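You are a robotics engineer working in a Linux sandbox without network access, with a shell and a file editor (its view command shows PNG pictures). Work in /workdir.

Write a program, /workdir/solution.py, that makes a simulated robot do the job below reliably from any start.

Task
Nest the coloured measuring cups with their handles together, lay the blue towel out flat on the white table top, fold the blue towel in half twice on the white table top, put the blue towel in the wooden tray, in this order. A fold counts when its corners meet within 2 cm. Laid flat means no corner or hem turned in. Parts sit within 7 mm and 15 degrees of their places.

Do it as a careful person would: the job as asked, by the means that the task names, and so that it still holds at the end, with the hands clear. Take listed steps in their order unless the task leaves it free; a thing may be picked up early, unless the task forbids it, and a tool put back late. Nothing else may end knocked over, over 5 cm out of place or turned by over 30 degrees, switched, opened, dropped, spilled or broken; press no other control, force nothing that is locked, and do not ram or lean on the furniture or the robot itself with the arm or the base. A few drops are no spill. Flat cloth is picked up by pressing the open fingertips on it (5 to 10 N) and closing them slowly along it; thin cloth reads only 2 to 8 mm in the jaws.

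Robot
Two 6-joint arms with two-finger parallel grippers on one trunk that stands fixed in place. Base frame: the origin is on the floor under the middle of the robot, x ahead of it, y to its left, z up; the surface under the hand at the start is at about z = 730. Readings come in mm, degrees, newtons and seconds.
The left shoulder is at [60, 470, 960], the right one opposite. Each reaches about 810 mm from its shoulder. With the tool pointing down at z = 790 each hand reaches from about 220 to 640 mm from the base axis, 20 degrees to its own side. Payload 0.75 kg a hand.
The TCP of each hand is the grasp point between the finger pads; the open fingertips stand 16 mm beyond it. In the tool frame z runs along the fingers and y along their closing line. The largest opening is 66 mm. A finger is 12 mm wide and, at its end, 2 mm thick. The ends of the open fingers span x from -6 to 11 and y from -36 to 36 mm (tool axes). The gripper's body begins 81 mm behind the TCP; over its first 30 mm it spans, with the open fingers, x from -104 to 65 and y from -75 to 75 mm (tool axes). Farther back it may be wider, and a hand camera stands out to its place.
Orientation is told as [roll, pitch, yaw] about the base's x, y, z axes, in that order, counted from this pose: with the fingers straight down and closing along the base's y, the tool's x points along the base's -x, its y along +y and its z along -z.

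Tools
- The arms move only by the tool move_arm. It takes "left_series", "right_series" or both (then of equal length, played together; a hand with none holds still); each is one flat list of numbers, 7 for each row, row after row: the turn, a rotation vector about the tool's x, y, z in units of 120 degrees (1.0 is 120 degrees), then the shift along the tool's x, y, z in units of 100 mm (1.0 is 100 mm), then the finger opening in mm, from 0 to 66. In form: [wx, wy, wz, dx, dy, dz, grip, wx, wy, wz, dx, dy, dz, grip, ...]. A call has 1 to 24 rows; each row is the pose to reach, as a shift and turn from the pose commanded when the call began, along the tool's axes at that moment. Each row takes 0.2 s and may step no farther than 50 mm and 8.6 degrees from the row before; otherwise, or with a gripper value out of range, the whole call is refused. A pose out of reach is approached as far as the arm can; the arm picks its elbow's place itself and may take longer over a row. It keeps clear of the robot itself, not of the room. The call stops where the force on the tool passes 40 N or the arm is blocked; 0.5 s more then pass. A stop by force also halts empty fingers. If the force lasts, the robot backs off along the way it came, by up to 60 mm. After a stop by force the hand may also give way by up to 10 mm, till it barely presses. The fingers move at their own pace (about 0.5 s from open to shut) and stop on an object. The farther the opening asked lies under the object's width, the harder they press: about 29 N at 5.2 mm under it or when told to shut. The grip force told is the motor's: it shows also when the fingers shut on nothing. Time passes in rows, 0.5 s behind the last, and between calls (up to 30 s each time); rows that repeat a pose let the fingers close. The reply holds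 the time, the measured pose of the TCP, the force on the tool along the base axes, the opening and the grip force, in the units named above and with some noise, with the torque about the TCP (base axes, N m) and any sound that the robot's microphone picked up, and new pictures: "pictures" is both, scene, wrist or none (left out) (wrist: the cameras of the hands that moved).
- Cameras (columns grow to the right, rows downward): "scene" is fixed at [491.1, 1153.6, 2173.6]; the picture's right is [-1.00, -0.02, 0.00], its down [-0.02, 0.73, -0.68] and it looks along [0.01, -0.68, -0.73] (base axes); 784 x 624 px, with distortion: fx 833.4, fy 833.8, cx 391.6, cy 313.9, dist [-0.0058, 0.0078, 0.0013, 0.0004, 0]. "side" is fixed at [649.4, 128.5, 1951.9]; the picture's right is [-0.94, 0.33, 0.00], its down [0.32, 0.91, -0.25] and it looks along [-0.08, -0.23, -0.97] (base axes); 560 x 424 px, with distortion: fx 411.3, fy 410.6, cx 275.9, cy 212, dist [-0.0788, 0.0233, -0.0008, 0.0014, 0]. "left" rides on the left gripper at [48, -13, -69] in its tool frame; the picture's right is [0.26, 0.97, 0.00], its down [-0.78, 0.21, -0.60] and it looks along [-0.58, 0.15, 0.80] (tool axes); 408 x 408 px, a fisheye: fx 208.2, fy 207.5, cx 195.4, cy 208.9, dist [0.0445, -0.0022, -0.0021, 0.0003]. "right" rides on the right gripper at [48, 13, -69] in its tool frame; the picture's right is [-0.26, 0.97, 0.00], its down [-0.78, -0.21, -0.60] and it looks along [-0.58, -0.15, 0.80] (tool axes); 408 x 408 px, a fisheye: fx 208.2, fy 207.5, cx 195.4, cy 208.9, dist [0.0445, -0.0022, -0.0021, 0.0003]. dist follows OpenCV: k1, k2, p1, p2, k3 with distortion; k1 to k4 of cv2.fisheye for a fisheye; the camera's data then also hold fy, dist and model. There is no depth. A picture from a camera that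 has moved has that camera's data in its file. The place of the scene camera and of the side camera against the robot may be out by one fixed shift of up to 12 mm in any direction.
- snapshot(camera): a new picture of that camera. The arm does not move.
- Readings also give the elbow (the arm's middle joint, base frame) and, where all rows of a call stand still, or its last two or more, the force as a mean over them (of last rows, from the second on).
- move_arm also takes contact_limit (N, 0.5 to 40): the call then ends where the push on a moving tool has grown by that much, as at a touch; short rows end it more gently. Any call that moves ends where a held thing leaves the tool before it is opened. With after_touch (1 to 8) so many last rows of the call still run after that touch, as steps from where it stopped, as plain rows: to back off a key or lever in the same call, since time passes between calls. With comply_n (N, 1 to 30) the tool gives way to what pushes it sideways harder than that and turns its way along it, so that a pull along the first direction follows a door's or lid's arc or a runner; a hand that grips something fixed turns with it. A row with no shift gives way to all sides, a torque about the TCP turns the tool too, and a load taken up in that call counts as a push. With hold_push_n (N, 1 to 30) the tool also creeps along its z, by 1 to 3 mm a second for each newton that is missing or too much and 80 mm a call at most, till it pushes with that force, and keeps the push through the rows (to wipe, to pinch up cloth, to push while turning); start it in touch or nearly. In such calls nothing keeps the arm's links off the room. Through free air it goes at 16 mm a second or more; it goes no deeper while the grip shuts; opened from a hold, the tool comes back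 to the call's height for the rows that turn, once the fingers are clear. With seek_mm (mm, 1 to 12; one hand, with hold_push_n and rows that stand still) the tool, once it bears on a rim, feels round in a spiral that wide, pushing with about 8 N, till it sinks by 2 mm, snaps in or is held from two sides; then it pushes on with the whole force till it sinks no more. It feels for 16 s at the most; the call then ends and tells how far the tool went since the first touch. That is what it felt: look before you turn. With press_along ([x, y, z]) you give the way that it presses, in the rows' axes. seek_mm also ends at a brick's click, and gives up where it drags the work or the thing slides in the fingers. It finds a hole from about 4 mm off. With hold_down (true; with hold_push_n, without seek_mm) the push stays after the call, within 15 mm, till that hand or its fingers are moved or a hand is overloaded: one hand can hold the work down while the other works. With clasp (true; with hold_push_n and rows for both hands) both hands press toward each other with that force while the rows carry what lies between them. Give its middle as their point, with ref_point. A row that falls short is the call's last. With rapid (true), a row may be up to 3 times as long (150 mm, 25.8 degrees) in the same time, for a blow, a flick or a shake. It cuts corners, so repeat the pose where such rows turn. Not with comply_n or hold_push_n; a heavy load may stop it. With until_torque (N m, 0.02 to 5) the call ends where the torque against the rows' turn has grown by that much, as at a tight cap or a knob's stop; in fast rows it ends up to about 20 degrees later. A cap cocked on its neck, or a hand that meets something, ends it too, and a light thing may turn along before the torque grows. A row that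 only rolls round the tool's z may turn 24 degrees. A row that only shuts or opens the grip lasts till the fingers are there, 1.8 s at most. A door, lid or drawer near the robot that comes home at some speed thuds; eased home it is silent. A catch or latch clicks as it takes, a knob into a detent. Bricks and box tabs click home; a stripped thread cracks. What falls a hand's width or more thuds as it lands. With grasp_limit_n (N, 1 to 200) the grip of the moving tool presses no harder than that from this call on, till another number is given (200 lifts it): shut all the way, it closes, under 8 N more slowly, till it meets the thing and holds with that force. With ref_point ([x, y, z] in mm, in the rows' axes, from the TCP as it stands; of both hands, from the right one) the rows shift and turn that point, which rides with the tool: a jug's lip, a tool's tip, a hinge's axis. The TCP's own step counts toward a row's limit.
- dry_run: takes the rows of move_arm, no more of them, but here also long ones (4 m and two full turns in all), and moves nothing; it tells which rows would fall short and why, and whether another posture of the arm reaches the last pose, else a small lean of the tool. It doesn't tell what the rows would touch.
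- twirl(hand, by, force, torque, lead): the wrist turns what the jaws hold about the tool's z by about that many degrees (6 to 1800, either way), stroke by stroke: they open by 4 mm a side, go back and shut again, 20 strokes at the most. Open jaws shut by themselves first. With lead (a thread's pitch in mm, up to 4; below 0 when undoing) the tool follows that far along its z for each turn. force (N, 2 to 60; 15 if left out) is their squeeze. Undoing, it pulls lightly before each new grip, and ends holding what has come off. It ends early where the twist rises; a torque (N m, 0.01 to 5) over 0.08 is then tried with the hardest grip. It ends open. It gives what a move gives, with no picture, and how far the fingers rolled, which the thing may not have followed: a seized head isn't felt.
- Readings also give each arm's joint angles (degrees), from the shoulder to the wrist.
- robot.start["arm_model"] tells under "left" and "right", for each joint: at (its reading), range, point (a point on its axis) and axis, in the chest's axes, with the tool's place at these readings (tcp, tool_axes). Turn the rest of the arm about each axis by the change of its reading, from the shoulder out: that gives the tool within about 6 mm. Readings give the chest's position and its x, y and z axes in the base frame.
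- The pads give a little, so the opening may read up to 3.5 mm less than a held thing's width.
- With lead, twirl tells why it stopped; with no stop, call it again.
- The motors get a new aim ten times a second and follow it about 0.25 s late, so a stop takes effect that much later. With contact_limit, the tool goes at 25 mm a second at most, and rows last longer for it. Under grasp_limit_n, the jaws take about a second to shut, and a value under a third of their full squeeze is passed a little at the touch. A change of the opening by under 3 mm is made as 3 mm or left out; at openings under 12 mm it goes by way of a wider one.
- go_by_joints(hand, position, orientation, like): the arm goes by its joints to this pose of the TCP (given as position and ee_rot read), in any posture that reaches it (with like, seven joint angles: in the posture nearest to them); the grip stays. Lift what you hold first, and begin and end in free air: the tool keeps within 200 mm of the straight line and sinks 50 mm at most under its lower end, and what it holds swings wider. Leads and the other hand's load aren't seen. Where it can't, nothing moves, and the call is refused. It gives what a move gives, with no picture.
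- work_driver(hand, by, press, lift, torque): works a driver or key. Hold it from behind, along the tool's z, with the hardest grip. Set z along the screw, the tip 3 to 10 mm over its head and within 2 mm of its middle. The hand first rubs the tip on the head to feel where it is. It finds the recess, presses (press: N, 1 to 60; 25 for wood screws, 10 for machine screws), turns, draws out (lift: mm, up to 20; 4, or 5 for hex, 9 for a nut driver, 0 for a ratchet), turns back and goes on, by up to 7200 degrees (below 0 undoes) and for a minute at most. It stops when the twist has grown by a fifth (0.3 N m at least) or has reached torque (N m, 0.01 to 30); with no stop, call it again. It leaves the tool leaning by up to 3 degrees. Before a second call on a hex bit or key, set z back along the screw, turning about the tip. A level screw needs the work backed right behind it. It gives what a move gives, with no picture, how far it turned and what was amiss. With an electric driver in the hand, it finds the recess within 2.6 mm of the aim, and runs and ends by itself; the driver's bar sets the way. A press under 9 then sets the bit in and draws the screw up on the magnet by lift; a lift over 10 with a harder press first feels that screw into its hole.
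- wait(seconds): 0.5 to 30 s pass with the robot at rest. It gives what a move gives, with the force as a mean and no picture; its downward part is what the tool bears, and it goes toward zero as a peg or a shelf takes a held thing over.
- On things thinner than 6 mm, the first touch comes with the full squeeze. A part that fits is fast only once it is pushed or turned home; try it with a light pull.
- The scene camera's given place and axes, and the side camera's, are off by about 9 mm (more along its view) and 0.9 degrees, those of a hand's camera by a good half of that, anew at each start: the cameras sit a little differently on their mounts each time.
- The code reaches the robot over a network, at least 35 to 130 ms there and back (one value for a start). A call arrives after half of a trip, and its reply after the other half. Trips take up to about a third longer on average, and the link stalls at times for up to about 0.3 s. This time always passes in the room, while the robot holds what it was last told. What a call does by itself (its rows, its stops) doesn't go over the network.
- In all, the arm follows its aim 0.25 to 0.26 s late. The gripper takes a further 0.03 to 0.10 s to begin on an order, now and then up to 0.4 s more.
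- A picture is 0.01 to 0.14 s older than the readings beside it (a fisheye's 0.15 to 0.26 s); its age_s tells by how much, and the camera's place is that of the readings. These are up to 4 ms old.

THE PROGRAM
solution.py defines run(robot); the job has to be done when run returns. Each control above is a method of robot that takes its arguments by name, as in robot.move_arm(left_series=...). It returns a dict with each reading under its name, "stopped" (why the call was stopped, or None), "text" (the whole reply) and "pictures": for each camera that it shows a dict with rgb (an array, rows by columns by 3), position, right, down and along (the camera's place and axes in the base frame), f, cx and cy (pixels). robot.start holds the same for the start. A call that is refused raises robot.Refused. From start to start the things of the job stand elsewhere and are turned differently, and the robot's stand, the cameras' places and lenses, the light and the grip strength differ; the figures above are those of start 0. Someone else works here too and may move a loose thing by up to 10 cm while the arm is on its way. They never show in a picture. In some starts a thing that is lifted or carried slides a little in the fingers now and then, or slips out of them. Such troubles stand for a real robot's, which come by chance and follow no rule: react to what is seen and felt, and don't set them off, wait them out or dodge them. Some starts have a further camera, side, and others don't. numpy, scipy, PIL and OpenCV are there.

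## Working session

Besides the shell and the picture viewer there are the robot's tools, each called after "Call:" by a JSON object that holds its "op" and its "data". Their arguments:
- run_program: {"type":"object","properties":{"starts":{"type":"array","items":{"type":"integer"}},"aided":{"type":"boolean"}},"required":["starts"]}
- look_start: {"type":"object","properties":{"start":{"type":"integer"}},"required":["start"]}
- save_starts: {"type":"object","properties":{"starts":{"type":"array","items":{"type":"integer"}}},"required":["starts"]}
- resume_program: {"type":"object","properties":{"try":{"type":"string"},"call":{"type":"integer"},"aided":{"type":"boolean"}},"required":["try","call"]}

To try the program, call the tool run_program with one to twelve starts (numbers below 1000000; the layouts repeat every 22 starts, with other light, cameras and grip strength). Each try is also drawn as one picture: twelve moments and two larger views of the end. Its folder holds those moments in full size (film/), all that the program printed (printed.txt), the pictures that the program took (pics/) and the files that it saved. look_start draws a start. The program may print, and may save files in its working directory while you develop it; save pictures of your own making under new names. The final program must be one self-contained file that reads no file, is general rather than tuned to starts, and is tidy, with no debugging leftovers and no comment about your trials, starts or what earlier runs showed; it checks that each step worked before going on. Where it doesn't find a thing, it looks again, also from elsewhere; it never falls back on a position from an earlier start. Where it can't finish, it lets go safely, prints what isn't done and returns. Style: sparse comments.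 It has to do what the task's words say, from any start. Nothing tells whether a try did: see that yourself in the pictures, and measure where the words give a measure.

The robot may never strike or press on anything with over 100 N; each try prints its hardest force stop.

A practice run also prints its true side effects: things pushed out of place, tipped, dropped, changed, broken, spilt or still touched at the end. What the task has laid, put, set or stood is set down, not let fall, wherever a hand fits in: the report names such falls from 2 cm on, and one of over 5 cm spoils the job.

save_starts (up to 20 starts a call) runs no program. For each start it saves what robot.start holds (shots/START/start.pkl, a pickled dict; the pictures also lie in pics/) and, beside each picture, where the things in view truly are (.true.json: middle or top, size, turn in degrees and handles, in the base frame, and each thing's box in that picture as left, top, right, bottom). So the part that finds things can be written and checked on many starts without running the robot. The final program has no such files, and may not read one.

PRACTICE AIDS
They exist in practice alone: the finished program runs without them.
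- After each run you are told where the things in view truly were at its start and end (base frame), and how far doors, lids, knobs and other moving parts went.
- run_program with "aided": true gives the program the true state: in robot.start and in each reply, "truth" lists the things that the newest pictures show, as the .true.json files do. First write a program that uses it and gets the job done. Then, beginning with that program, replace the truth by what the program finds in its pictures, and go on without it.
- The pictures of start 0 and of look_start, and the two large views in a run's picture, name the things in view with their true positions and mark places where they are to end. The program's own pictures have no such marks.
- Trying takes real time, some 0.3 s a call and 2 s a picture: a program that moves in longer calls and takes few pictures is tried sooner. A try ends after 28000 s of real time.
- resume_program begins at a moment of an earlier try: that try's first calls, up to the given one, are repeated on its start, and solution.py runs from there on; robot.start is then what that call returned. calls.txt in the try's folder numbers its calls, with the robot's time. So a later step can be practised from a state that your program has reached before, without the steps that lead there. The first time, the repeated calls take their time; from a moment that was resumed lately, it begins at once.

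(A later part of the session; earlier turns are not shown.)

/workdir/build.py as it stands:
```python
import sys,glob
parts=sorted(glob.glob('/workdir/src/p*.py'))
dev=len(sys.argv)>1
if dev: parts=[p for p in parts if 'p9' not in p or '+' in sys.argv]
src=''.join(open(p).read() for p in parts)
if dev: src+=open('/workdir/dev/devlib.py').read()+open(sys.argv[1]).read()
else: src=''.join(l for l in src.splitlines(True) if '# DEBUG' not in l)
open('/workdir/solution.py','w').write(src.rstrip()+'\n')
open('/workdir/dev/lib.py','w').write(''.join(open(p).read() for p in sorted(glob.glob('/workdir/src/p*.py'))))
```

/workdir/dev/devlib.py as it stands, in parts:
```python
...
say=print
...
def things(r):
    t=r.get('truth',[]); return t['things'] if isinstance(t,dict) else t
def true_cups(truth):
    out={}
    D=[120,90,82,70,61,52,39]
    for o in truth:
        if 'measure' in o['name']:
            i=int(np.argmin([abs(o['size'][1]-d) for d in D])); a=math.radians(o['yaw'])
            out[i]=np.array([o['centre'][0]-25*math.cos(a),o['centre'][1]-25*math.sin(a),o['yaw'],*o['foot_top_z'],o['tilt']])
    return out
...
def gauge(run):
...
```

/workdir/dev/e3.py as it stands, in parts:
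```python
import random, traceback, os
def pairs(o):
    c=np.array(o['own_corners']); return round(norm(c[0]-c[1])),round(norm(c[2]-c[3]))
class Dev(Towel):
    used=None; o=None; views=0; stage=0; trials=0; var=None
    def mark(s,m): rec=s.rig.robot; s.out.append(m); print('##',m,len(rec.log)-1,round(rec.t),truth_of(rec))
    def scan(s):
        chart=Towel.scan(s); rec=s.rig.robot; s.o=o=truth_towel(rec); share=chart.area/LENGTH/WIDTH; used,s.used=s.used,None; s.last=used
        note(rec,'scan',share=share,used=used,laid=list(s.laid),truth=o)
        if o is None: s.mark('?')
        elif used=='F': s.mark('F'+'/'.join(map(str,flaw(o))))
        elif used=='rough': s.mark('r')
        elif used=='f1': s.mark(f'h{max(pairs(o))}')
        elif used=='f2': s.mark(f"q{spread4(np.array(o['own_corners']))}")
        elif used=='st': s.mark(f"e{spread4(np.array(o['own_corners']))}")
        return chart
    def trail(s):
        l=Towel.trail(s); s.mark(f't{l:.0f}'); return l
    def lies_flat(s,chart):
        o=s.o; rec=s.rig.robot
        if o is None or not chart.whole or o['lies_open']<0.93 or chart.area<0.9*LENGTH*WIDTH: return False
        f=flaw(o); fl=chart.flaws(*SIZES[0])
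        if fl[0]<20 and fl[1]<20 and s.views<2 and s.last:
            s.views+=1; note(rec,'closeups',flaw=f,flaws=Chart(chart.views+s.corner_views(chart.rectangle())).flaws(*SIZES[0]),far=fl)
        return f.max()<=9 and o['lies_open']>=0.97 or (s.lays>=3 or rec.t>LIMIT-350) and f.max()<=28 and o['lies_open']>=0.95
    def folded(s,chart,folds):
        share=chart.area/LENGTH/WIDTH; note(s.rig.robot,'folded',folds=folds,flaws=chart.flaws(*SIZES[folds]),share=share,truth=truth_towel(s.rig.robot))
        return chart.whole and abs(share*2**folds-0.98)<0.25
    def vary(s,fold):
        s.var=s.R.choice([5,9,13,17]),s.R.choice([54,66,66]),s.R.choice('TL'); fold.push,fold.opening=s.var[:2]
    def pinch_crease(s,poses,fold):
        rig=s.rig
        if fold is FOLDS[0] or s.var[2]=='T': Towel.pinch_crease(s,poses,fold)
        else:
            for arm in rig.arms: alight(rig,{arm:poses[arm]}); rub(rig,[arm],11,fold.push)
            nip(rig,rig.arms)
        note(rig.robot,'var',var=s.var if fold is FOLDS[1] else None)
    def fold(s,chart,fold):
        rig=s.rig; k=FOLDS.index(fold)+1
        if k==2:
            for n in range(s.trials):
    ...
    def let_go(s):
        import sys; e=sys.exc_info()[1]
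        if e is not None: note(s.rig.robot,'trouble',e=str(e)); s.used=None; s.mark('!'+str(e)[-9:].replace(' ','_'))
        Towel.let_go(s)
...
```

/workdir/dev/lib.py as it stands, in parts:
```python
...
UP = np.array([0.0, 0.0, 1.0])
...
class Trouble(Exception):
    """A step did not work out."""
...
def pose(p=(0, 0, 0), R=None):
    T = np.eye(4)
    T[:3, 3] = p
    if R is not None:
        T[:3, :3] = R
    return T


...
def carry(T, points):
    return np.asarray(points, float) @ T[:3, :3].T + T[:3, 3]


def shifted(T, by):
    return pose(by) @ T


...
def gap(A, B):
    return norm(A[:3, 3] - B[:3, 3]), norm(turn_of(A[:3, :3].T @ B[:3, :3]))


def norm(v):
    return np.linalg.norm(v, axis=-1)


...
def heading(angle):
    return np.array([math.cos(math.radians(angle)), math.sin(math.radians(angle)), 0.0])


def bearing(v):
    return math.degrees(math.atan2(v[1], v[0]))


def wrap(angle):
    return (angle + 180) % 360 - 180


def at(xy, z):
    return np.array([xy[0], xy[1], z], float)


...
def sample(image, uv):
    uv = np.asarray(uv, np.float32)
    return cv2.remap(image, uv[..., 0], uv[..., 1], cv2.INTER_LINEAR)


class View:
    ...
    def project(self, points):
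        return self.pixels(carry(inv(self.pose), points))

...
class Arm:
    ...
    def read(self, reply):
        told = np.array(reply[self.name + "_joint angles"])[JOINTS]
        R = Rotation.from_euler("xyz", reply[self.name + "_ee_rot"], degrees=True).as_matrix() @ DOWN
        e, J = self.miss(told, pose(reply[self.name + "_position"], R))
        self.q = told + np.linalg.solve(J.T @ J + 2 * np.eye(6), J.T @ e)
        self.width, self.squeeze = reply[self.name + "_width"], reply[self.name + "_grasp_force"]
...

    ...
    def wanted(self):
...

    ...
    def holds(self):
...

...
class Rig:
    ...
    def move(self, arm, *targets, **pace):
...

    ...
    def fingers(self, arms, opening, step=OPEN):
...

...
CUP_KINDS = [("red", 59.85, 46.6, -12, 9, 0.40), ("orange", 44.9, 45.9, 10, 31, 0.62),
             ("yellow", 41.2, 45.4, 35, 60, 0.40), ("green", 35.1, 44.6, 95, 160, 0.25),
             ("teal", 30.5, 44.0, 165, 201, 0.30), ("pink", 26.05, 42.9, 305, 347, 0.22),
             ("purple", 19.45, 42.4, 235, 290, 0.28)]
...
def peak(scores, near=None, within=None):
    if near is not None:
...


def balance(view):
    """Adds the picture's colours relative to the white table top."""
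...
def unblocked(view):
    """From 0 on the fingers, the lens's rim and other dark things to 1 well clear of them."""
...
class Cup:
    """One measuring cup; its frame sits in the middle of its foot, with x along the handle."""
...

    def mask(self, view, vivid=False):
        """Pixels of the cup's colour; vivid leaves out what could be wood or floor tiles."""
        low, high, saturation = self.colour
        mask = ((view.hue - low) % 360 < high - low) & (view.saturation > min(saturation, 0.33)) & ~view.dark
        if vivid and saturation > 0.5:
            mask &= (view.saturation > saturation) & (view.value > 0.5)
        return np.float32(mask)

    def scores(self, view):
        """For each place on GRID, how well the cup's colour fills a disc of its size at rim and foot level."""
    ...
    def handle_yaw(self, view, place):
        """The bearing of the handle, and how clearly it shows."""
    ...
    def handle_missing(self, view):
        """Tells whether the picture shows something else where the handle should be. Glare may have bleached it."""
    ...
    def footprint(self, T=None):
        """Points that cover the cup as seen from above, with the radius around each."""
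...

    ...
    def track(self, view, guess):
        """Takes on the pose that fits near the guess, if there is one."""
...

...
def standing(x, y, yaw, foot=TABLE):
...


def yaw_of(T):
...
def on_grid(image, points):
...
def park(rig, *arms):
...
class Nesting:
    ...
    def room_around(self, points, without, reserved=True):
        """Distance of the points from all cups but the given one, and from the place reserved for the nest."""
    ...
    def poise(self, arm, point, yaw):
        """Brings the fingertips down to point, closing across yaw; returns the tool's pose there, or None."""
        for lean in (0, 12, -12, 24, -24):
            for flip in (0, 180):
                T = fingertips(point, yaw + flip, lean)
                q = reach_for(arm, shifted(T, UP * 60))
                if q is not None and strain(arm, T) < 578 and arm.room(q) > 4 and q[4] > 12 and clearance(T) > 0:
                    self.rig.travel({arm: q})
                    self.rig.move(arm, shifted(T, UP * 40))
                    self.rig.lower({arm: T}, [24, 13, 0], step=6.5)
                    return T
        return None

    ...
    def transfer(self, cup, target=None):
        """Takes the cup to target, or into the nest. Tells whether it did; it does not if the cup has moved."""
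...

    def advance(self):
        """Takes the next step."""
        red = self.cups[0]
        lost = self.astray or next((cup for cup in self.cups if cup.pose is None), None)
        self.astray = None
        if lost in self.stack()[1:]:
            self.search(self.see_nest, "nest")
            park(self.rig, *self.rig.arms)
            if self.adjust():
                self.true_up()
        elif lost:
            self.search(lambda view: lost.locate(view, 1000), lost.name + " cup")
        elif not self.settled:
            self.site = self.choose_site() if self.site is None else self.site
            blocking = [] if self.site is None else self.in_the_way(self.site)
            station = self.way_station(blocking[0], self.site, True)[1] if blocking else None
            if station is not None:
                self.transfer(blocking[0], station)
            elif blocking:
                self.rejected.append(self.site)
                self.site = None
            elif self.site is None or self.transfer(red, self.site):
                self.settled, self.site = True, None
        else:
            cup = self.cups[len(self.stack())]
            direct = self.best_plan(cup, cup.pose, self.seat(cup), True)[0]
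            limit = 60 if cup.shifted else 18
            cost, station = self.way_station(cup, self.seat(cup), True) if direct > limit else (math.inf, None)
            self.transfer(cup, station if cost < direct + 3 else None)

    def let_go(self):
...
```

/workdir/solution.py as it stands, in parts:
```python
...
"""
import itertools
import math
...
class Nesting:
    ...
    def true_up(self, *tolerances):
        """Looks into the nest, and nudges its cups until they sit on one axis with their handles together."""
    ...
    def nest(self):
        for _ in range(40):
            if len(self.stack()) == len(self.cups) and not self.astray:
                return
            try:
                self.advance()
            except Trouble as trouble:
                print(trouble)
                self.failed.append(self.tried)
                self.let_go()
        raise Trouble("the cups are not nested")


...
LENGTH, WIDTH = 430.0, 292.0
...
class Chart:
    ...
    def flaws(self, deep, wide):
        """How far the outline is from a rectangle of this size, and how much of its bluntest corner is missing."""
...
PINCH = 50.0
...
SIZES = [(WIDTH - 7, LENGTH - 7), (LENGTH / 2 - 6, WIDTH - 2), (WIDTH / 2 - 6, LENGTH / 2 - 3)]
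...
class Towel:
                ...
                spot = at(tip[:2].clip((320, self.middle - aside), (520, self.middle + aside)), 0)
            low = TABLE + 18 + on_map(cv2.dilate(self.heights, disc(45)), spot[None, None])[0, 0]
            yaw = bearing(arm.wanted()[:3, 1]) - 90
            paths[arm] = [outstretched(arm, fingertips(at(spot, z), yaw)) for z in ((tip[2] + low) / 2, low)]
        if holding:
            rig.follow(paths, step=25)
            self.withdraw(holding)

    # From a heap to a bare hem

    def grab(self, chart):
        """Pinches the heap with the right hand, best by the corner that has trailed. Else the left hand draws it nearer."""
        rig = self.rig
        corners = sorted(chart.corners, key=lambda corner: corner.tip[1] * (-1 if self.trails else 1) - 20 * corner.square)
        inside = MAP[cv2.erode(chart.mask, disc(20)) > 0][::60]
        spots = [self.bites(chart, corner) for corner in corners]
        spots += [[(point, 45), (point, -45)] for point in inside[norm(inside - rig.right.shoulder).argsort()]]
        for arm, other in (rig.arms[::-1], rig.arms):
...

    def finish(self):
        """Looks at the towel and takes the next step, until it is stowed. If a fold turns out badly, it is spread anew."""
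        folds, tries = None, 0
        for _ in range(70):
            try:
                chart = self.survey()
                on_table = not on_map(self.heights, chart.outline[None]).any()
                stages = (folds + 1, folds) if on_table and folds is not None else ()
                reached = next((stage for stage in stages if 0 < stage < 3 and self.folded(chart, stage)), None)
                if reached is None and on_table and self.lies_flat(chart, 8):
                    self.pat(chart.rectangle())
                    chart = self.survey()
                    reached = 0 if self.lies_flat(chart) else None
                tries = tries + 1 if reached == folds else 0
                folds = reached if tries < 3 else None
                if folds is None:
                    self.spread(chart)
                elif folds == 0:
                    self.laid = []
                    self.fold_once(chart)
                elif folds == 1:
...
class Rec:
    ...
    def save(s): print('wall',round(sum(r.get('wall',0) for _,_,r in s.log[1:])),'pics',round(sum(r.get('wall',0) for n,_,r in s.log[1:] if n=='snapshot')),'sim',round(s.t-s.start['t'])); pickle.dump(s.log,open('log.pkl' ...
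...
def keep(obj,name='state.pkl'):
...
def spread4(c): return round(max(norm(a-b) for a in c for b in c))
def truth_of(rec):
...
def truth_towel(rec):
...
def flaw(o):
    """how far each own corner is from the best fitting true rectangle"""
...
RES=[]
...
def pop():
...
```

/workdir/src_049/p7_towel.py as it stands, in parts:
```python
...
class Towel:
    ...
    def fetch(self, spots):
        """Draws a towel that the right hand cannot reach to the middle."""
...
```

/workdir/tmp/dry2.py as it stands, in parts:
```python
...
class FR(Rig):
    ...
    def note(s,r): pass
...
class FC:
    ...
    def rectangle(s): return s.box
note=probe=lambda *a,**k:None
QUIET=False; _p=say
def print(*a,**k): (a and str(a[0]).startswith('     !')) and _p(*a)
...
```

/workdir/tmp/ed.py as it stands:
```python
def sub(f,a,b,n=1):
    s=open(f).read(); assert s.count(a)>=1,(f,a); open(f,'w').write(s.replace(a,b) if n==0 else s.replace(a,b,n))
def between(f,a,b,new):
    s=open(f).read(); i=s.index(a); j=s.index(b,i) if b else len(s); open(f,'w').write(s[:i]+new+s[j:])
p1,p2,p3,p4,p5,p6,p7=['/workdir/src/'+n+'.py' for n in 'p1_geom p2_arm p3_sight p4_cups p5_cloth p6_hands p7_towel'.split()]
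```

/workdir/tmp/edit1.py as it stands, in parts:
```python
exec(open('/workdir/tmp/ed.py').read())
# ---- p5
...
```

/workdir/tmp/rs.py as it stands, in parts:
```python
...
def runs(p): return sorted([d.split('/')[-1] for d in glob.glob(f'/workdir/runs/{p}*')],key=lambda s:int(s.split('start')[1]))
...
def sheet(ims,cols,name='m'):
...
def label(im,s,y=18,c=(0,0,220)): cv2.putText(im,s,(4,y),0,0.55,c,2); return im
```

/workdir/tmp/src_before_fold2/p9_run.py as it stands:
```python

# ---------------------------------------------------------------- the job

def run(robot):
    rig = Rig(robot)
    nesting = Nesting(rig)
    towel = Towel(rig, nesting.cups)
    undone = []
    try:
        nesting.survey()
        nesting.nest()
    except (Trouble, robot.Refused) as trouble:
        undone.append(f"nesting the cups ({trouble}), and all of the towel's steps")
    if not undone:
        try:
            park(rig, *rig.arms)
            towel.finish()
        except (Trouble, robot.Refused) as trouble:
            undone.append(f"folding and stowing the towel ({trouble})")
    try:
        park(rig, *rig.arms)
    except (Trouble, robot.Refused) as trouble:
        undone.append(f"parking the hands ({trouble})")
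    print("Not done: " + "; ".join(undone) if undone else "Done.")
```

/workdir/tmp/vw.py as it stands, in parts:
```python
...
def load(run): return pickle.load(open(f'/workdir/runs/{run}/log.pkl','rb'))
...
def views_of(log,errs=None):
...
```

```bash
cd /workdir && cat > tmp/c1.py <<'E'
exec(open('/workdir/tmp/rs.py').read())
for run,k in (('055_start67',2),('055_start69',4)):
    log=load(run); last=None
    for j,(n,kw,r) in enumerate(log):
        t=true_cups(things(r)) if n in('snapshot','start') else {}
        if k in t and (last is None or np.abs(t[k]-last).max()>1.5):
            last=t[k]; say(run,j,round(r.get('t',0)),kw,t[k],t.get(0))
log=load('055_start69'); js=[j for j,(n,kw,r) in enumerate(log) if n=='snapshot'][-3:]
for j in range(js[0],len(log)): n,kw,r=log[j]; say(j,n,r.get('t'),r.get('left_position'),r.get('left_width'),r.get('left_ft_force'),r.get('stopped'))
sheet([np.ascontiguousarray(log[j][2]['pictures'][log[j][1]['camera']]['rgb'][...,::-1]) for j in js],3)
E
python3 tmp/c1.py | cut -c1-170; sed -n 140,349p src/p3_sight.py
```

```text
055_start67 0 0 {} [ 339.3  287.  -166.   730.   775.     0. ] [537.  171.6   1.  730.  777.    0. ]
055_start67 54 0 {'camera': 'left'} [ 397.6  308.1 -161.   730.   775.     0. ] [537.  171.6   1.  730.  777.    0. ]
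055_start67 90 0 {'camera': 'left'} [ 301.   225.3 -177.   808.   855.     0. ] [537.  171.6   1.  730.  777.    0. ]
055_start67 99 0 {'camera': 'left'} [ 299.   306.9 -178.   730.   775.     0. ] [537.  171.6   1.  730.  777.    0. ]
055_start67 180 0 {'camera': 'left'} [430.3 371.9  -9.  821.  868.    1. ] [412.6 289.1  31.  730.  777.    0. ]
055_start67 192 0 {'camera': 'left'} [414.2 289.5  -8.  738.  783.    0. ] [412.6 289.1  31.  730.  777.    0. ]
055_start67 216 0 {'camera': 'left'} [416.2 285.5  -8.  738.  783.    0. ] [412.6 289.1  31.  730.  777.    0. ]
055_start67 230 0 {'camera': 'left'} [412.5 285.8 -11.  738.  783.    0. ] [412.6 289.1  31.  730.  777.    0. ]
055_start69 0 0 {} [720.7 251.5 150.  730.  774.    0. ] [567.  127.6   1.  730.  777.    0. ]
055_start69 196 0 {'camera': 'left'} [771.4 200.4 167.  730.  774.    0. ] [408. 231.   0. 730. 777.   0.]
182 snapshot None None None None None
183 move_arm 265.1 [702.4, 242.3, 869.6] 66.1 [-9.9, 1.6, 1.3] None
184 wait 266.2 [702.9, 242.3, 870.1] 66.1 [-9.6, 2.5, 1.3] None
185 snapshot None None None None None
186 move_arm 267.5 [697.3, 227.1, 810.5] 22.1 [2.3, -1.1, 2.3] None
187 move_arm 268.7 [698.0, 225.6, 792.9] 22.1 [-9.1, 2.9, 2.4] None
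188 move_arm 269.6 [698.9, 224.4, 783.2] 22.1 [-9.5, 3.0, 3.0] None
189 move_arm 270.8 [697.7, 223.2, 769.9] 22.1 [-9.4, 3.3, 3.9] None
190 move_arm 272.0 [699.3, 223.3, 770.8] 0.0 [-10.6, 3.8, 3.0] None
191 move_arm 274.2 [698.3, 222.6, 770.1] 14.0 [-6.1, 2.3, 0.5] None
192 move_arm 275.4 [696.9, 223.6, 789.0] 14.0 [10.5, -3.6, -4.2] None
193 move_arm 276.9 [697.6, 224.8, 851.4] 65.9 [1.4, -0.6, -3.9] None
194 move_arm 278.8 [712.3, 266.2, 866.5] 65.9 [8.8, -2.5, -3.3] None
195 wait 279.9 [712.4, 267.1, 866.7] 65.9 [7.6, -1.9, -2.7] None
196 snapshot None None None None None
        steps = np.lib.stride_tricks.sliding_window_view(cut, 13, 1) @ (np.r_[np.ones(6), 0, -np.ones(6)] / 6)
        best = (steps - 0.3 * np.abs(offsets[6:-6]) / reach).argmax(1)
        found, offset = steps[np.arange(len(uv)), best] > 0.55, offsets[6:-6][best]
        for _ in range(2):
            line = uv[:, None] + normals[:, None] * (offset[:, None] + np.arange(-3, 3.01, 0.25))[..., None]
            colours = sample(view.image, line)
            colours -= 0.75 * colours.mean(2, keepdims=True)
            inside, outside = colours[:, :3].mean(1, keepdims=True), colours[:, -3:].mean(1, keepdims=True)
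            share = ((colours - outside) * (inside - outside)).sum(2) / (((inside - outside) ** 2).sum(2) + 1e-9)
            offset = offset + (share.clip(0, 1).mean(1) - 0.5) * 6.25
        found &= sample(np.float32(~view.dark), line[:, -4:]).min(1) > 0.5
        return points[found], (uv + normals * offset[:, None])[found], normals[found]

    def fit(self, view, guess, spread, reaches=(10, 5, 2.5, 2.5)):
        """Refines a pose; spread is the doubt about its six freedoms. Also tells how many edge points agree."""
        base, x = inv(view.pose) @ guess, np.zeros(6)
        for reach in reaches:
            edges = self.edges(view, base @ nudge(x), reach)
            if len(edges[0]) < 12:
                return guess, 0
            x = robust_fit(lambda x: misfit(view, base @ nudge(x), edges) + view.arm.blur, x, spread, max(0.5, reach / 4))
        return guess @ nudge(x), int((np.abs(misfit(view, base @ nudge(x), edges)) < 1.2).sum())

    def footprint(self, T=None):
        """Points that cover the cup as seen from above, with the radius around each."""
        along = np.r_[0, self.radius + np.array([12, 26, 40])]
        return carry(self.pose if T is None else T, np.c_[along, 0 * along, 0 * along]), np.array([self.radius, 11, 12, 12])

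    def nearest(self, T):
        """The least x of the cup in this pose."""
        points, radii = self.footprint(T)
        return (points[:, 0] - radii).min()

    def track(self, view, guess):
        """Takes on the pose that fits near the guess, if there is one."""
        guess = standing(*guess[:2, 3], yaw_of(guess), self.foot)
        T, agree = self.fit(view, guess, [20, 20, 1, 0.15, 0.15, 5])
        if agree >= (20 if self.nested else 35):
            self.pose = T
        return self.pose is T

    def locate(self, view, within=140):
        """Updates the cup's pose from a picture; tells whether it was there to be seen."""
        known = self.pose
        place, score = peak(self.scores(view), None if known is None else known[:3, 3], within)
        if score > 0.45:
            yaw, clear = self.handle_yaw(view, at(place, self.foot))
            if clear > 0.45 and self.track(view, standing(*place[:2], yaw)):
                return True
        if known is None or not self.track(view, known):
            return False
        doubted = self.nested and self.doubts < 3 and self.handle_missing(view)
        self.doubts += doubted
        return not doubted


def misfit(view, seen, edges):
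    points, pixels, normals = edges
    return ((view.pixels(carry(seen, points)) - pixels) * normals).sum(1)


def robust_fit(residuals, x, spread, noise, rounds=4, mean=0.0):
    """Gauss-Newton fit that discounts outliers, with a Gaussian prior of the given spread about mean."""
    prior = 1 / np.asarray(spread, float) ** 2
    for _ in range(rounds):
        r = residuals(x)
        J = np.stack([(residuals(x + 0.01 * step) - r) / 0.01 for step in np.eye(len(x))], 1)
        weights = 1 / (noise**2 + r**2)
        x = x - np.linalg.solve(J.T @ (J * weights[:, None]) + np.diag(prior), J.T @ (weights * r) + prior * (x - mean))
    return x


def standing(x, y, yaw, foot=TABLE):
    return pose((x, y, foot), turn(UP * yaw))


def yaw_of(T):
    return bearing(T[:3, 0])


def blue_of(view):
    return (view.hue > 200) & (view.hue < 235) & (view.saturation > 0.25) & ~view.dark


def stamp(image, point, radius, value):
    cell = ((point - GRID[0, 0])[:2] / CELL).round().astype(int)
    cv2.circle(image, tuple(cell.tolist()), round(radius / CELL), value, -1)


def bare_table(views, cups):
    """The cells of GRID that most views show as bare white top, or that only the cups cover."""
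    discs = [(point, radius, cup.height) for cup in cups if cup.pose is not None for point, radius in zip(*cup.footprint())]
    white = seen = 0
    for view in views:
        uv, eye = view.project(GRID), view.pose[:3, 3]
        shown = sample(np.float32(~view.dark), uv)
        for point, radius, height in discs:
            for scale in 1 / (1 - np.linspace(0, height, 4) / (eye[2] - TABLE)):
                stamp(shown, eye + (point - eye) * scale, (radius + 5) * scale, 0)
        cloth = cv2.dilate(sample(np.uint8(blue_of(view)), uv), np.ones((13, 13)))
        white, seen = white + shown * sample(np.float32(view.saturation < 0.2), uv) * (cloth == 0), seen + shown
    bare = white > 0.45 * seen + 0.3
    bare = cv2.medianBlur(np.uint8(bare | binary_fill_holes(bare) & (seen < 1)), 5)
    for point, radius, _ in discs:
        stamp(bare, point, radius + 6, 1)
    return bare


def on_grid(image, points):
    cells = (np.asarray(points).reshape(1, -1, 3)[..., :2] - GRID[0, 0, :2]) / CELL
    return np.concatenate([sample(image, part)[0] for part in np.array_split(cells, 1 + cells.shape[1] // 30000, 1)])


# ---------------------------------------------------------------- calibration

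ERROR_SPREAD = np.array([1.2, 0.5, 0.6, 3.5, 3.5, 3.5, 0.6, 0.6, 0.6, 0.4, 0.4, 0.4, 5, 5, 4, 0.4, 0.4, 0.01])
TIP_CORNERS = np.array([[8.5, -33.4, 13.8], [8.5, 33.4, 13.8]])


def seat_camera(arm, views):
    """Places the hand's camera by the open fingertips, which stay put while the background changes."""
    grey = np.percentile([view.image.max(2) for view in views], 80, axis=0).astype(np.float32)
    offsets = np.stack(np.meshgrid(np.arange(-36, 36, 0.25), np.arange(-36, 36, 0.25)), -1)

    def expected(x):
        return views[0].pixels(carry(inv(arm.mount), TIP_CORNERS) - x)

    corners = []
    for uv, other in zip(expected(0), expected(0)[::-1]):
        patch = sample(grey, uv + offsets)
        finger = np.uint8(patch < np.mean(np.percentile(patch, [4, 60])))
        _, labels, stats, _ = cv2.connectedComponentsWithStats(finger)
        points = offsets[labels == 1 + stats[1:, cv2.CC_STAT_AREA].argmax()]
        outward = points @ unit([0.35 * np.sign(other[0] - uv[0]), -1])
        corners.append(uv + points[outward > outward.max() - 0.3].mean(0))
    x = robust_fit(lambda x: (expected(x) - corners).ravel(), np.zeros(3), [99] * 3, 5)
    if np.abs(expected(x) - corners).max() < 3 and norm(x) < 25:
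        arm.mount = arm.mount @ pose(x)


def calibrate(rig, cups, views):
    """Finds the cups, and with them the errors of both arms. Returns the typical misfit in pixels."""
    own = [rig.arms.index(view.arm) for view in views]
    n = 2 * len(ERROR_SPREAD)

    def cameras(x):
        return [view.arm.camera(view.q, x[:n].reshape(2, -1)[k]) for view, k in zip(views, own)]

    def adopt(x):
        for arm, errors in zip(rig.arms, x[:n].reshape(2, -1)):
            arm.errors = errors.copy()
        for view, camera in zip(views, cameras(x)):
            view.pose = camera

    # First from the cups' colour blobs.
    x = np.concatenate([arm.errors for arm in rig.arms])
    adopt(x)
    for noise, scatter in ((8.0, 70), (3.0, 25)):
        known, places, spots = [], [], []
        for cup in cups:
            maps = [cup.scores(view) for view in views]
            votes = sum(cv2.dilate((m - 0.4).clip(0), np.ones((scatter // 2,) * 2)) for m in maps)
            middle = peak(cv2.blur(votes, (9, 9)))[0]
            peaks = [peak(m, middle, 1.3 * scatter) for m in maps]
            found = [(k, place + UP * cup.height / 2) for k, (place, score) in enumerate(peaks) if score > 0.55]
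            if len(found) >= 2:
                spots += [(k, len(known), views[k].project(place)) for k, place in found]
                places.append(np.median([place for _, place in found], 0))
                known.append(cup)
        if len(known) < 4:
            raise Trouble("too few cups in view to calibrate the arms")

        def blobs(x):
            eyes = [inv(camera) for camera in cameras(x)]
            middles = np.c_[x[n:].reshape(-1, 2), np.array(places)[:, 2]]
            return np.concatenate([views[k].pixels(carry(eyes[k], middles[i])) - uv for k, i, uv in spots])

        x = np.r_[x[:n], np.array(places)[:, :2].ravel()]
        spread = np.r_[ERROR_SPREAD, ERROR_SPREAD, np.full(2 * len(known), 1e5)]
        x = robust_fit(blobs, robust_fit(blobs, x, spread, 2 * noise), spread, noise / 2)
        adopt(x)

    # Then from their outlines, allowing for each camera's blur and a little play in each view.
    places = x[n:].reshape(-1, 2)
    yaws = [max((cup.handle_yaw(view, at(xy, TABLE)) for view in views), key=lambda found: found[1])[0]
            for cup, xy in zip(known, places)]
    m = n + 3 * len(known)
    x = np.r_[x[:n], np.c_[places, yaws].ravel(), np.zeros(2 + 6 * len(views))]
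    play = np.tile([0.5, 0.5, 0.5, 0.12, 0.12, 0.12], len(views))
    spread = np.r_[ERROR_SPREAD, ERROR_SPREAD, np.full(m - n, 1e5), 1, 1, play]

    def sights(x):
        poses = [standing(*place) for place in x[n:m].reshape(-1, 3)]
        eyes = [inv(camera @ nudge(play)) for camera, play in zip(cameras(x), x[m + 2:].reshape(-1, 6))]
        return [(view, cup, eye @ T, x[m + k]) for view, eye, k in zip(views, eyes, own) for cup, T in zip(known, poses)]

    for reach in (7, 3.5, 2.5):
        edges = [cup.edges(view, seen, reach) for view, cup, seen, _ in sights(x)]

        def outlines(x):
            return np.concatenate([misfit(view, seen, found) + blur for (view, _, seen, blur), found in zip(sights(x), edges)])

        x = robust_fit(outlines, x, spread / 2, reach / 3, rounds=2)
    adopt(x)
    for arm, blur in zip(rig.arms, x[m:]):
        arm.blur = blur
    for cup, place in zip(known, x[n:m].reshape(-1, 3)):
        cup.pose = standing(*place)
    return float(np.median(np.abs(outlines(x))))
```

View /workdir/tmp/m.png

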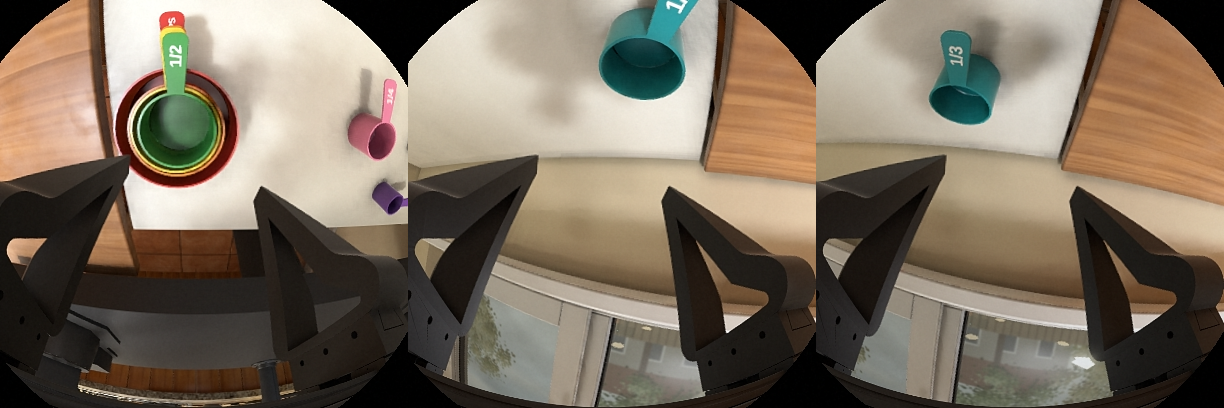

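```bash
cd /workdir && cat > tmp/c2.py <<'E'
exec(open('/workdir/tmp/rs.py').read())
run='055_start67'; log=load(run); V=views_of(log); G=gauge(run); cup=Cup(*CUP_KINDS[2]); ims=[]
for v in V:
    if not 36<v.j<220: continue
    t=true_cups(v.truth)
    if 2 not in t: continue
    balance(v); T=G@standing(*t[2][:3],t[2][3]); cup.foot=t[2][3]; cup.pose=None; cup.nested=v.j>185
    if norm(v.pose[:3,3]-T[:3,3])>330: continue
    place,score=peak(cup.scores(v),T[:3,3],140); yaw,clear=cup.handle_yaw(v,at(place,cup.foot)); say(v.j,t[2][:3],'score',round(score,2),'yaw',wrap(yaw),round(clear,2),v.white)
    im=np.ascontiguousarray(v.rgb[...,::-1]); m=cup.mask(v); cs=cv2.findContours(np.uint8(m),cv2.RETR_LIST,cv2.CHAIN_APPROX_NONE)[0]; cv2.drawContours(im,cs,-1,(255,0,0),1)
    ims.append(label(im,str(v.j)))
sheet(ims[:12],4)
E
python3 tmp/c2.py
```

```text
43 [ 339.3  287.  -166. ] score 0.95 yaw -166.0 0.13 [196. 180. 151.]
54 [ 397.6  308.1 -161. ] score 0.95 yaw -158.0 0.2 [199. 185. 154.]
58 [ 397.6  308.1 -161. ] score 0.72 yaw -178.0 0.24 [178. 159. 133.]
61 [ 397.6  308.1 -161. ] score 0.97 yaw -162.0 0.13 [170. 152. 128.]
64 [ 397.6  308.1 -161. ] score 0.65 yaw -32.0 0.14 [175. 155. 132.]
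81 [ 397.6  308.1 -161. ] score 0.94 yaw -160.0 0.07 [165. 144. 120.]
90 [ 301.   225.3 -177. ] score 0.86 yaw -178.0 0.38 [200. 182. 157.]
99 [ 299.   306.9 -178. ] score 0.98 yaw -178.0 0.3 [186.  184.5 138. ]
102 [ 299.   306.9 -178. ] score 0.0 yaw 0.0 0.0 [179. 159. 135.]
111 [ 299.   306.9 -178. ] score 0.8 yaw 22.0 0.12 [193.  175.  148.5]
120 [ 299.   306.9 -178. ] score 0.89 yaw -174.0 0.44 [243. 225. 195.]
146 [ 299.   306.9 -178. ] score 0.0 yaw 86.0 0.17 [176. 159. 137.]
155 [ 299.   306.9 -178. ] score 0.81 yaw -174.0 0.9 [176. 158. 132.]
167 [ 299.   306.9 -178. ] score 0.6 yaw -180.0 0.27 [177. 160. 138.]
170 [ 299.   306.9 -178. ] score 0.99 yaw -178.0 0.24 [230. 210. 179.]
180 [430.3 371.9  -9. ] score 0.66 yaw -90.0 0.16 [188. 167. 144.]
192 [414.2 289.5  -8. ] score 0.98 yaw -6.0 0.21 [223.5 195.5 167. ]
195 [414.2 289.5  -8. ] score 0.57 yaw -4.0 0.47 [217. 200. 171.]
204 [414.2 289.5  -8. ] score 0.72 yaw 32.0 0.66 [183. 155. 139.]
216 [416.2 285.5  -8. ] score 0.08 yaw -142.0 0.08 [208.  182.5 158. ]
```

View /workdir/tmp/m.png

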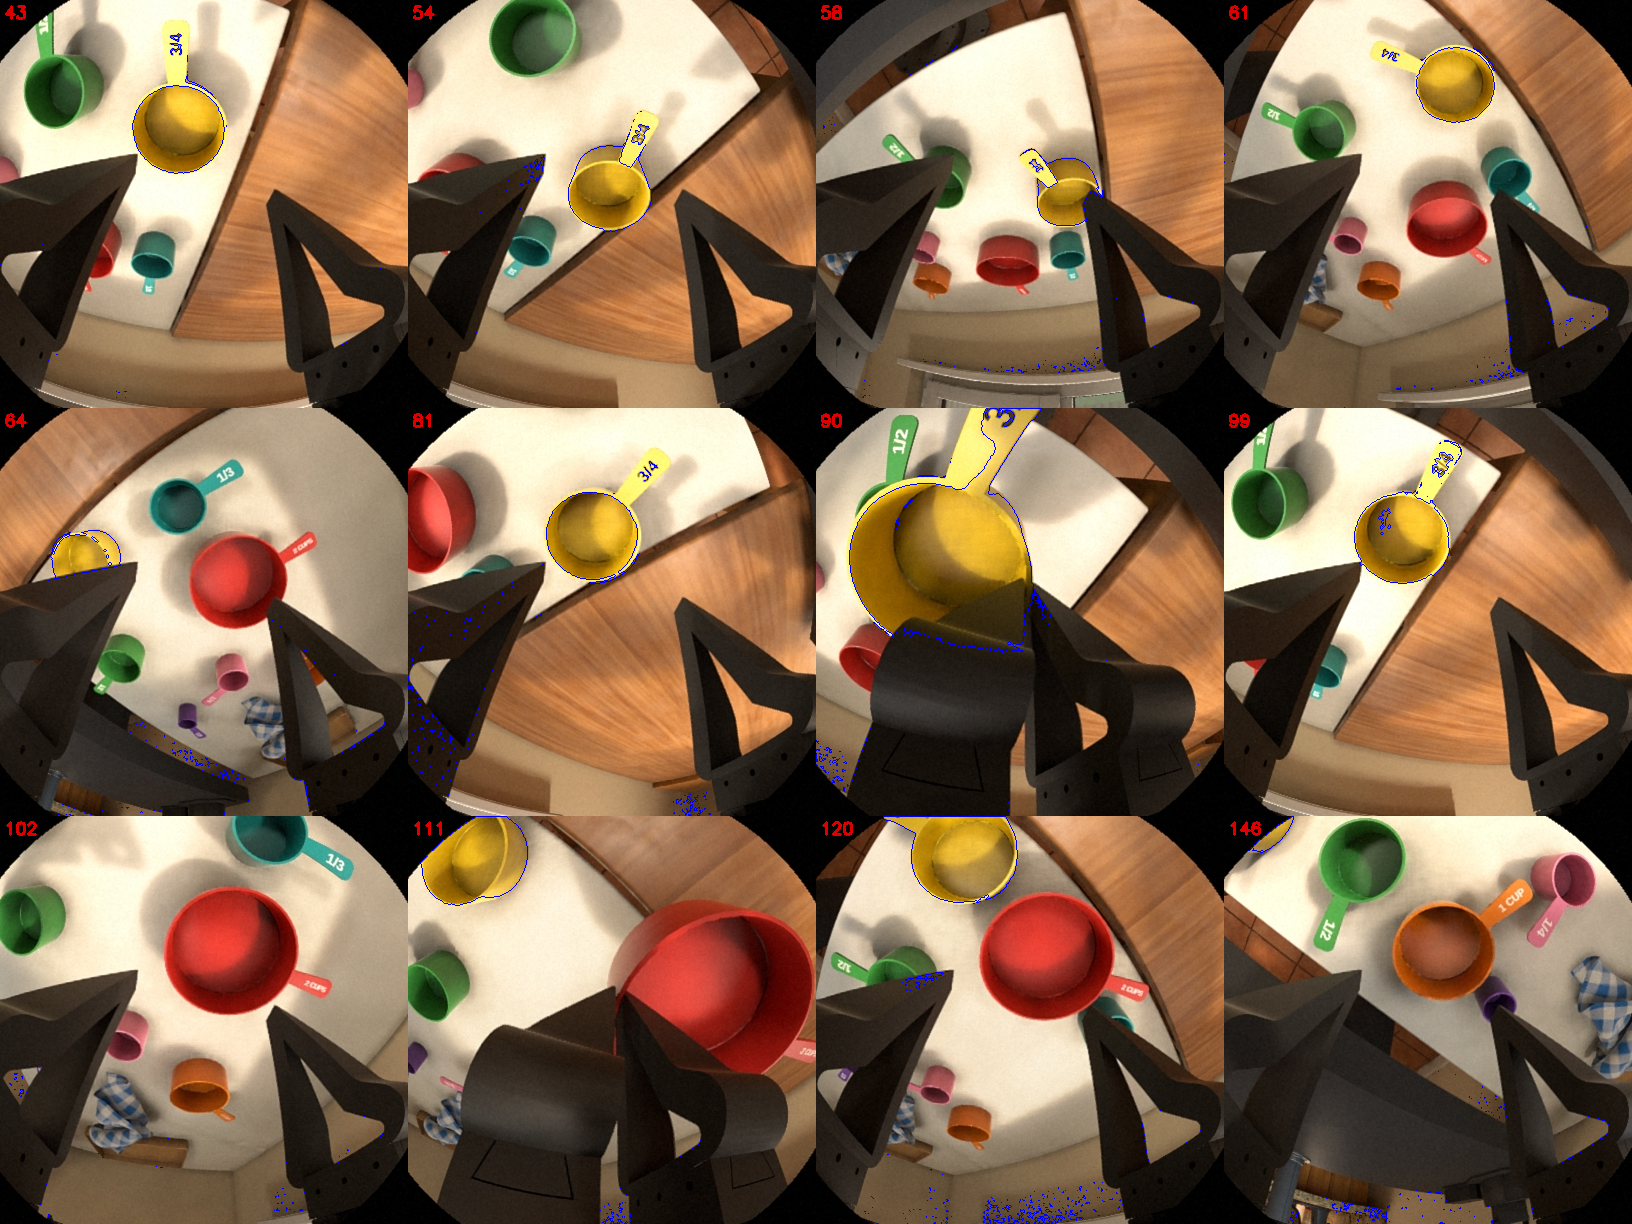

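```bash
cd /workdir && cat > tmp/c3.py <<'E'
exec(open('/workdir/tmp/rs.py').read())
import collections
S=collections.defaultdict(list)
for run in runs('055'):
    log=load(run); V=views_of(log); G=gauge(run)
    for v in V[12:75]:
        t=true_cups(v.truth); done=False
        for k,x in t.items():
            T=G@standing(*x[:3],x[3]); cup=Cup(*CUP_KINDS[k]); cup.foot=x[3]
            if x[3]>760 or v.opening<60 or norm(v.pose[:3,3]-T[:3,3])>260 or any(j>k and norm(y[:2]-x[:2])<30 for j,y in t.items()): continue
            uv=v.project(carry(T,[[cup.radius+10,0,44],[cup.radius+40,0,44]]))
            if not done: balance(v); done=True; ub=unblocked(v)
            if sample(ub,uv[None]).min()<0.5: continue
            yaw,clear=cup.handle_yaw(v,T[:3,3]); S[cup.name].append((clear,abs(wrap(yaw-yaw_of(T)))))
for k,a in S.items(): a=np.array(a); say(k,len(a),'unclear',(a[:,0]<=0.45).sum(),'wrong',((a[:,0]>0.45)&(a[:,1]>8)).sum(),'err',np.percentile(a[a[:,0]>0.45,1],[50,95]))
E
python3 tmp/c3.py; python3 - <<'E'
exec(open('/workdir/tmp/ed.py').read())
sub(p3,'41.2, 45.4, 35, 60, 0.40','41.2, 45.4, 35, 86, 0.40')
sub(p3,'''    def mask(self, view, vivid=False):
        """Pixels of the cup's colour; vivid leaves out what could be wood or floor tiles."""
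        low, high, saturation = self.colour
        mask = ((view.hue - low) % 360 < high - low) & (view.saturation > min(saturation, 0.33)) & ~view.dark
''','''    def mask(self, view, vivid=False):
        """Pixels of the cup's colour, which glare makes paler; vivid leaves out what could be wood or floor tiles."""
        low, high, saturation = self.colour
        least = np.where(view.rgb.max(2) > 250, 0.2, min(saturation, 0.33))
        mask = ((view.hue - low) % 360 < high - low) & (view.saturation > least) & ~view.dark
''')
sub(p3,'''        if known is None or not self.track(view, known):
            return False
        doubted = self.nested and self.doubts < 3 and self.handle_missing(view)
        self.doubts += doubted
        return not doubted
''','''        if known is None or not self.track(view, known):
            return False
        doubted = self.doubts < 3 and (self.handle_missing(view) or gap(known, self.pose)[0] > 15)
        if doubted:
            self.pose, self.doubts = known, self.doubts + 1
        return not doubted
''')
sub(p4,"for lean in (0, 12, -12, 24, -24):","for lean in (0, 12, -12, 24, -24, 36, -36, 46, -46):")
sub(p4,'''    def advance(self):''','''    def fetch(self, cup):
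        """Draws a cup that cannot be taken where it stands nearer by its handle."""
        rig, (points, radii) = self.rig, cup.footprint()
        handle = carry(cup.pose, (cup.radius + 28, 0, cup.height - 9))
        arm = min(rig.arms, key=lambda arm: norm(handle - arm.shoulder))
        pulls = [50 * heading(bearing(arm.shoulder - handle) + angle) for angle in (0, -20, 20, -40, 40, -60, 60)]
        pull = max(pulls, key=lambda pull: min(12, (self.room_around(points + pull, cup) - radii).min()) + 20 * on_grid(self.bare, points + pull).min())
        park(rig, *rig.arms)
        arm.grip, self.astray = 46, cup
        T = self.poise(arm, handle, yaw_of(cup.pose))
        if T is None:
            raise Trouble(f"the {cup.name} cup is out of reach")
        rig.fingers([arm], 0, 7)
        if arm.holds():
            rig.move(arm, shifted(T, UP * 3), shifted(T, pull + UP * 3), shifted(T, pull), step=8)
            cup.pose, self.astray = shifted(cup.pose, pull), None
        rig.fingers([arm], 36)
        rig.move(arm, shifted(arm.wanted(), UP * 60), step=15)

    def advance(self):''')
sub(p4,'''            elif self.site is None or self.transfer(red, self.site):''','''            elif self.site is None and norm((red.pose[:3, 3] - self.rig.left.shoulder)[:2]) > 600:
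                self.fetch(red)
            elif self.site is None or self.transfer(red, self.site):''')
sub(p4,'''            self.transfer(cup, station if cost < direct + 3 else None)
''','''            if min(cost, direct) == math.inf:
                self.fetch(cup)
            else:
                self.transfer(cup, station if cost < direct + 3 else None)
''')
E
python3 build.py dev/ybase.py; python3 tmp/c3.py
```

```text
yellow 54 unclear 8 wrong 0 err [0.7 1.8]
green 39 unclear 1 wrong 0 err [0.8 2.3]
red 22 unclear 0 wrong 0 err [0.4 1.8]
teal 47 unclear 1 wrong 0 err [0.7 3. ]
orange 58 unclear 4 wrong 0 err [0.7 1.8]
purple 68 unclear 1 wrong 0 err [1.2 6.3]
pink 38 unclear 0 wrong 0 err [0.8 2.5]
yellow 54 unclear 0 wrong 0 err [0.6 1.5]
green 39 unclear 1 wrong 0 err [0.8 2.3]
red 22 unclear 0 wrong 0 err [0.4 1.8]
teal 47 unclear 1 wrong 0 err [0.7 3. ]
orange 58 unclear 2 wrong 0 err [0.6 1.8]
purple 68 unclear 1 wrong 0 err [1.2 6.3]
pink 38 unclear 0 wrong 0 err [0.8 2.5]
```

```bash
cd /workdir && python3 - <<'E'
exec(open('/workdir/tmp/ed.py').read())
sub(p3,"self.doubts < 3 and (","self.doubts < 6 and (")
s=open(p4).read(); s+='''
    def finish(self):
        self.survey()
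        self.nest()

    def check(self):
        try:
            self.true_up(14, 6.8)
        except Trouble as trouble:
            print(trouble)
            self.let_go()
            self.nest()
'''; open(p4,'w').write(s)
sub(p7,'''                print(trouble)
                self.let_go()
        raise Trouble("the towel is not folded''','''                print(trouble)
                self.recover()
        raise Trouble("the towel is not folded''')
sub(p7,'''    # From a heap to a bare hem
''','''    def recover(self):
        try:
            self.let_go()
        except Trouble:
            self.rig.fingers(self.rig.arms, PINCH)
            park(self.rig, *self.rig.arms)

    # From a heap to a bare hem
''')
open('/workdir/src/p9_run.py','w').write('''

# ---------------------------------------------------------------- the job

def run(robot):
    rig = Rig(robot)
    nesting = Nesting(rig)
    towel = Towel(rig, nesting.cups)
    todo = [("nesting the cups", nesting.finish, nesting.let_go),
            ("spreading, folding and stowing the towel", towel.finish, towel.let_go),
            ("the last check of the cups", nesting.check, nesting.let_go)]
    try:
        while todo:
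            todo[0][1]()
            park(rig, *rig.arms)
            todo.pop(0)
        print("Done.")
    except (Trouble, robot.Refused) as trouble:
        print(f"Not done ({trouble}):", "; ".join(name for name, _, _ in todo))
        with contextlib.suppress(Trouble, robot.Refused):
            todo[0][2]()
            park(rig, *rig.arms)
''')
sub(p1,"import itertools","import contextlib\nimport itertools")
open('/workdir/dev/e3.py','w').write('''import random, traceback, os
OUT=[]
def own(o): return np.array(o['own_corners'])
def pairs(o):
    c=own(o); return max(round(norm(c[0]-c[3])),round(norm(c[1]-c[2]))),max(round(norm(c[0]-c[1])),round(norm(c[2]-c[3])))
Rig0,Nesting0,Towel0,run0=Rig,Nesting,Towel,run
def mark(rec,m): OUT.append(m); print('##',m,len(rec.log)-1,round(rec.t),truth_of(rec))
class Rig(Rig0):
    def __init__(s,rec): Rig0.__init__(s,rec); rec.rig=s
class Nesting(Nesting0):
    def survey(s): Nesting0.survey(s); keep(s,'survey.pkl')
    def finish(s): Nesting0.finish(s); keep(s); mark(s.rig.robot,f'N{round(s.rig.robot.t)}/{len(s.failed)}')
    def fetch(s,cup): mark(s.rig.robot,'fetch'); Nesting0.fetch(s,cup)
    def adjust(s,*a):
        r=Nesting0.adjust(s,*a)
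        if r and a: mark(s.rig.robot,'nudge')
        return r
class Towel(Towel0):
    used=None; o=None
    def mark(s,m): mark(s.rig.robot,m)
    def scan(s):
        chart=Towel0.scan(s); rec=s.rig.robot; s.o=o=truth_towel(rec); share=chart.area/LENGTH/WIDTH; used,s.used=s.used,None
        note(rec,'scan',share=share,used=used,laid=list(s.laid),truth=o)
        if used=='rough': s.mark('r')
        elif used in('F','P'): s.mark(used+(str(flaw(o).max()) if o else ''))
        elif used=='h': s.mark('h'+(str(min(pairs(o))) if o else ''))
        elif used=='q': s.mark('q'+(str(spread4(own(o))) if o else ''))
        return chart
    def trail(s):
        l=Towel0.trail(s); s.mark('t'); return l
    def lies_flat(s,chart,roughly=0):
        r=Towel0.lies_flat(s,chart,roughly)
        if not roughly: note(s.rig.robot,'flat',ok=r,flaw=s.o and flaw(s.o),far=chart.flaws(*SIZES[0])); OUT[-1]+='+' if r else '-'
        return r
    def folded(s,chart,folds):
        r=Towel0.folded(chart,folds); note(s.rig.robot,'folded',folds=folds,ok=r,flaws=chart.flaws(*SIZES[folds]),truth=truth_towel(s.rig.robot)); OUT[-1]+='+' if r else '-'
        return r
    def pat(s,box): Towel0.pat(s,box); s.used='P'
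    def fold_once(s,chart): note(s.rig.robot,'fold1',box=chart.rectangle()); Towel0.fold_once(s,chart); s.used='h'
    def fold_again(s,box): note(s.rig.robot,'fold2',box=box); Towel0.fold_again(s,box); s.used='q'
    def stow(s,box): note(s.rig.robot,'stow',box=box); Towel0.stow(s,box); OUT.append('s')
    def stowed(s):
        ok=Towel0.stowed(s); o=truth_towel(s.rig.robot); note(s.rig.robot,'stowed',ok=ok,truth=o,tray=s.tray); OUT.pop()
        s.mark(f"s{spread4(own(o)) if o else ''}{'+' if ok else '-'}"); return ok
    def recover(s):
        import sys; e=sys.exc_info()[1]
        note(s.rig.robot,'trouble',e=str(e)); s.used=None; s.mark('!'+str(e)[4:16].replace(' ','_'))
        Towel0.recover(s)
def run(robot):
    global QUIET; QUIET=True
    rec=Rec(robot); rec.limit=LIMIT
    try: run0(rec)
    except Timeout: OUT.append('TIMEOUT')
    except Exception as e: print(traceback.format_exc()); OUT.append('CRASH '+repr(e)[:60])
    finally: rec.save(); pickle.dump(RES,open('res.pkl','wb')); say(' '.join(OUT))
LIMIT=1750
''')
E
python3 build.py dev/e3.py + && python3 -m pyflakes solution.py 2>/dev/null | head; python3 tmp/dry2.py 2>&1 | cut -c1-200 | grep -v "apart\|rough1"
```

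```text
== 255 (420, 240) (555, -499, -3) mid -98.0 site (array([440., -75., 730.]), 0)
     ! near left tip [355. 126. 742.] wrist [461. 125. 929.] q [ 40.  53.  70.  22.  79. -54.] step 7 touch True
== 205 (410, 280) (493, -441, 8) mid -55.0 site (array([430., -65., 730.]), 0)
== 255 (410, 180) (458, -545, 1) mid -130.0 site (array([ 440., -110.,  730.]), -4)
     ! near left tip [372.  94. 746.] wrist [473.  91. 936.] q [ 42.  59.  57.  21.  84. -54.] step 8 touch True
== 255 (520, 180) (458, -545, 1) mid -130.0 site (array([ 460., -115.,  730.]), -12)
     ! near left tip [422.  97. 747.] wrist [491. 108. 950.] q [ 39.  58.  56.  17.  77. -66.] step 5 touch True
== 155 (450, 230) (431, -489, 11) mid -89.0 site (array([420., -75., 730.]), -4)
== 205 (410, 280) (369, -520, 5) mid -87.0 site (array([420., -75., 730.]), -4)
== 205 (410, 280) (484, -560, -6) mid -90.0 site (array([420., -75., 730.]), -4)
```

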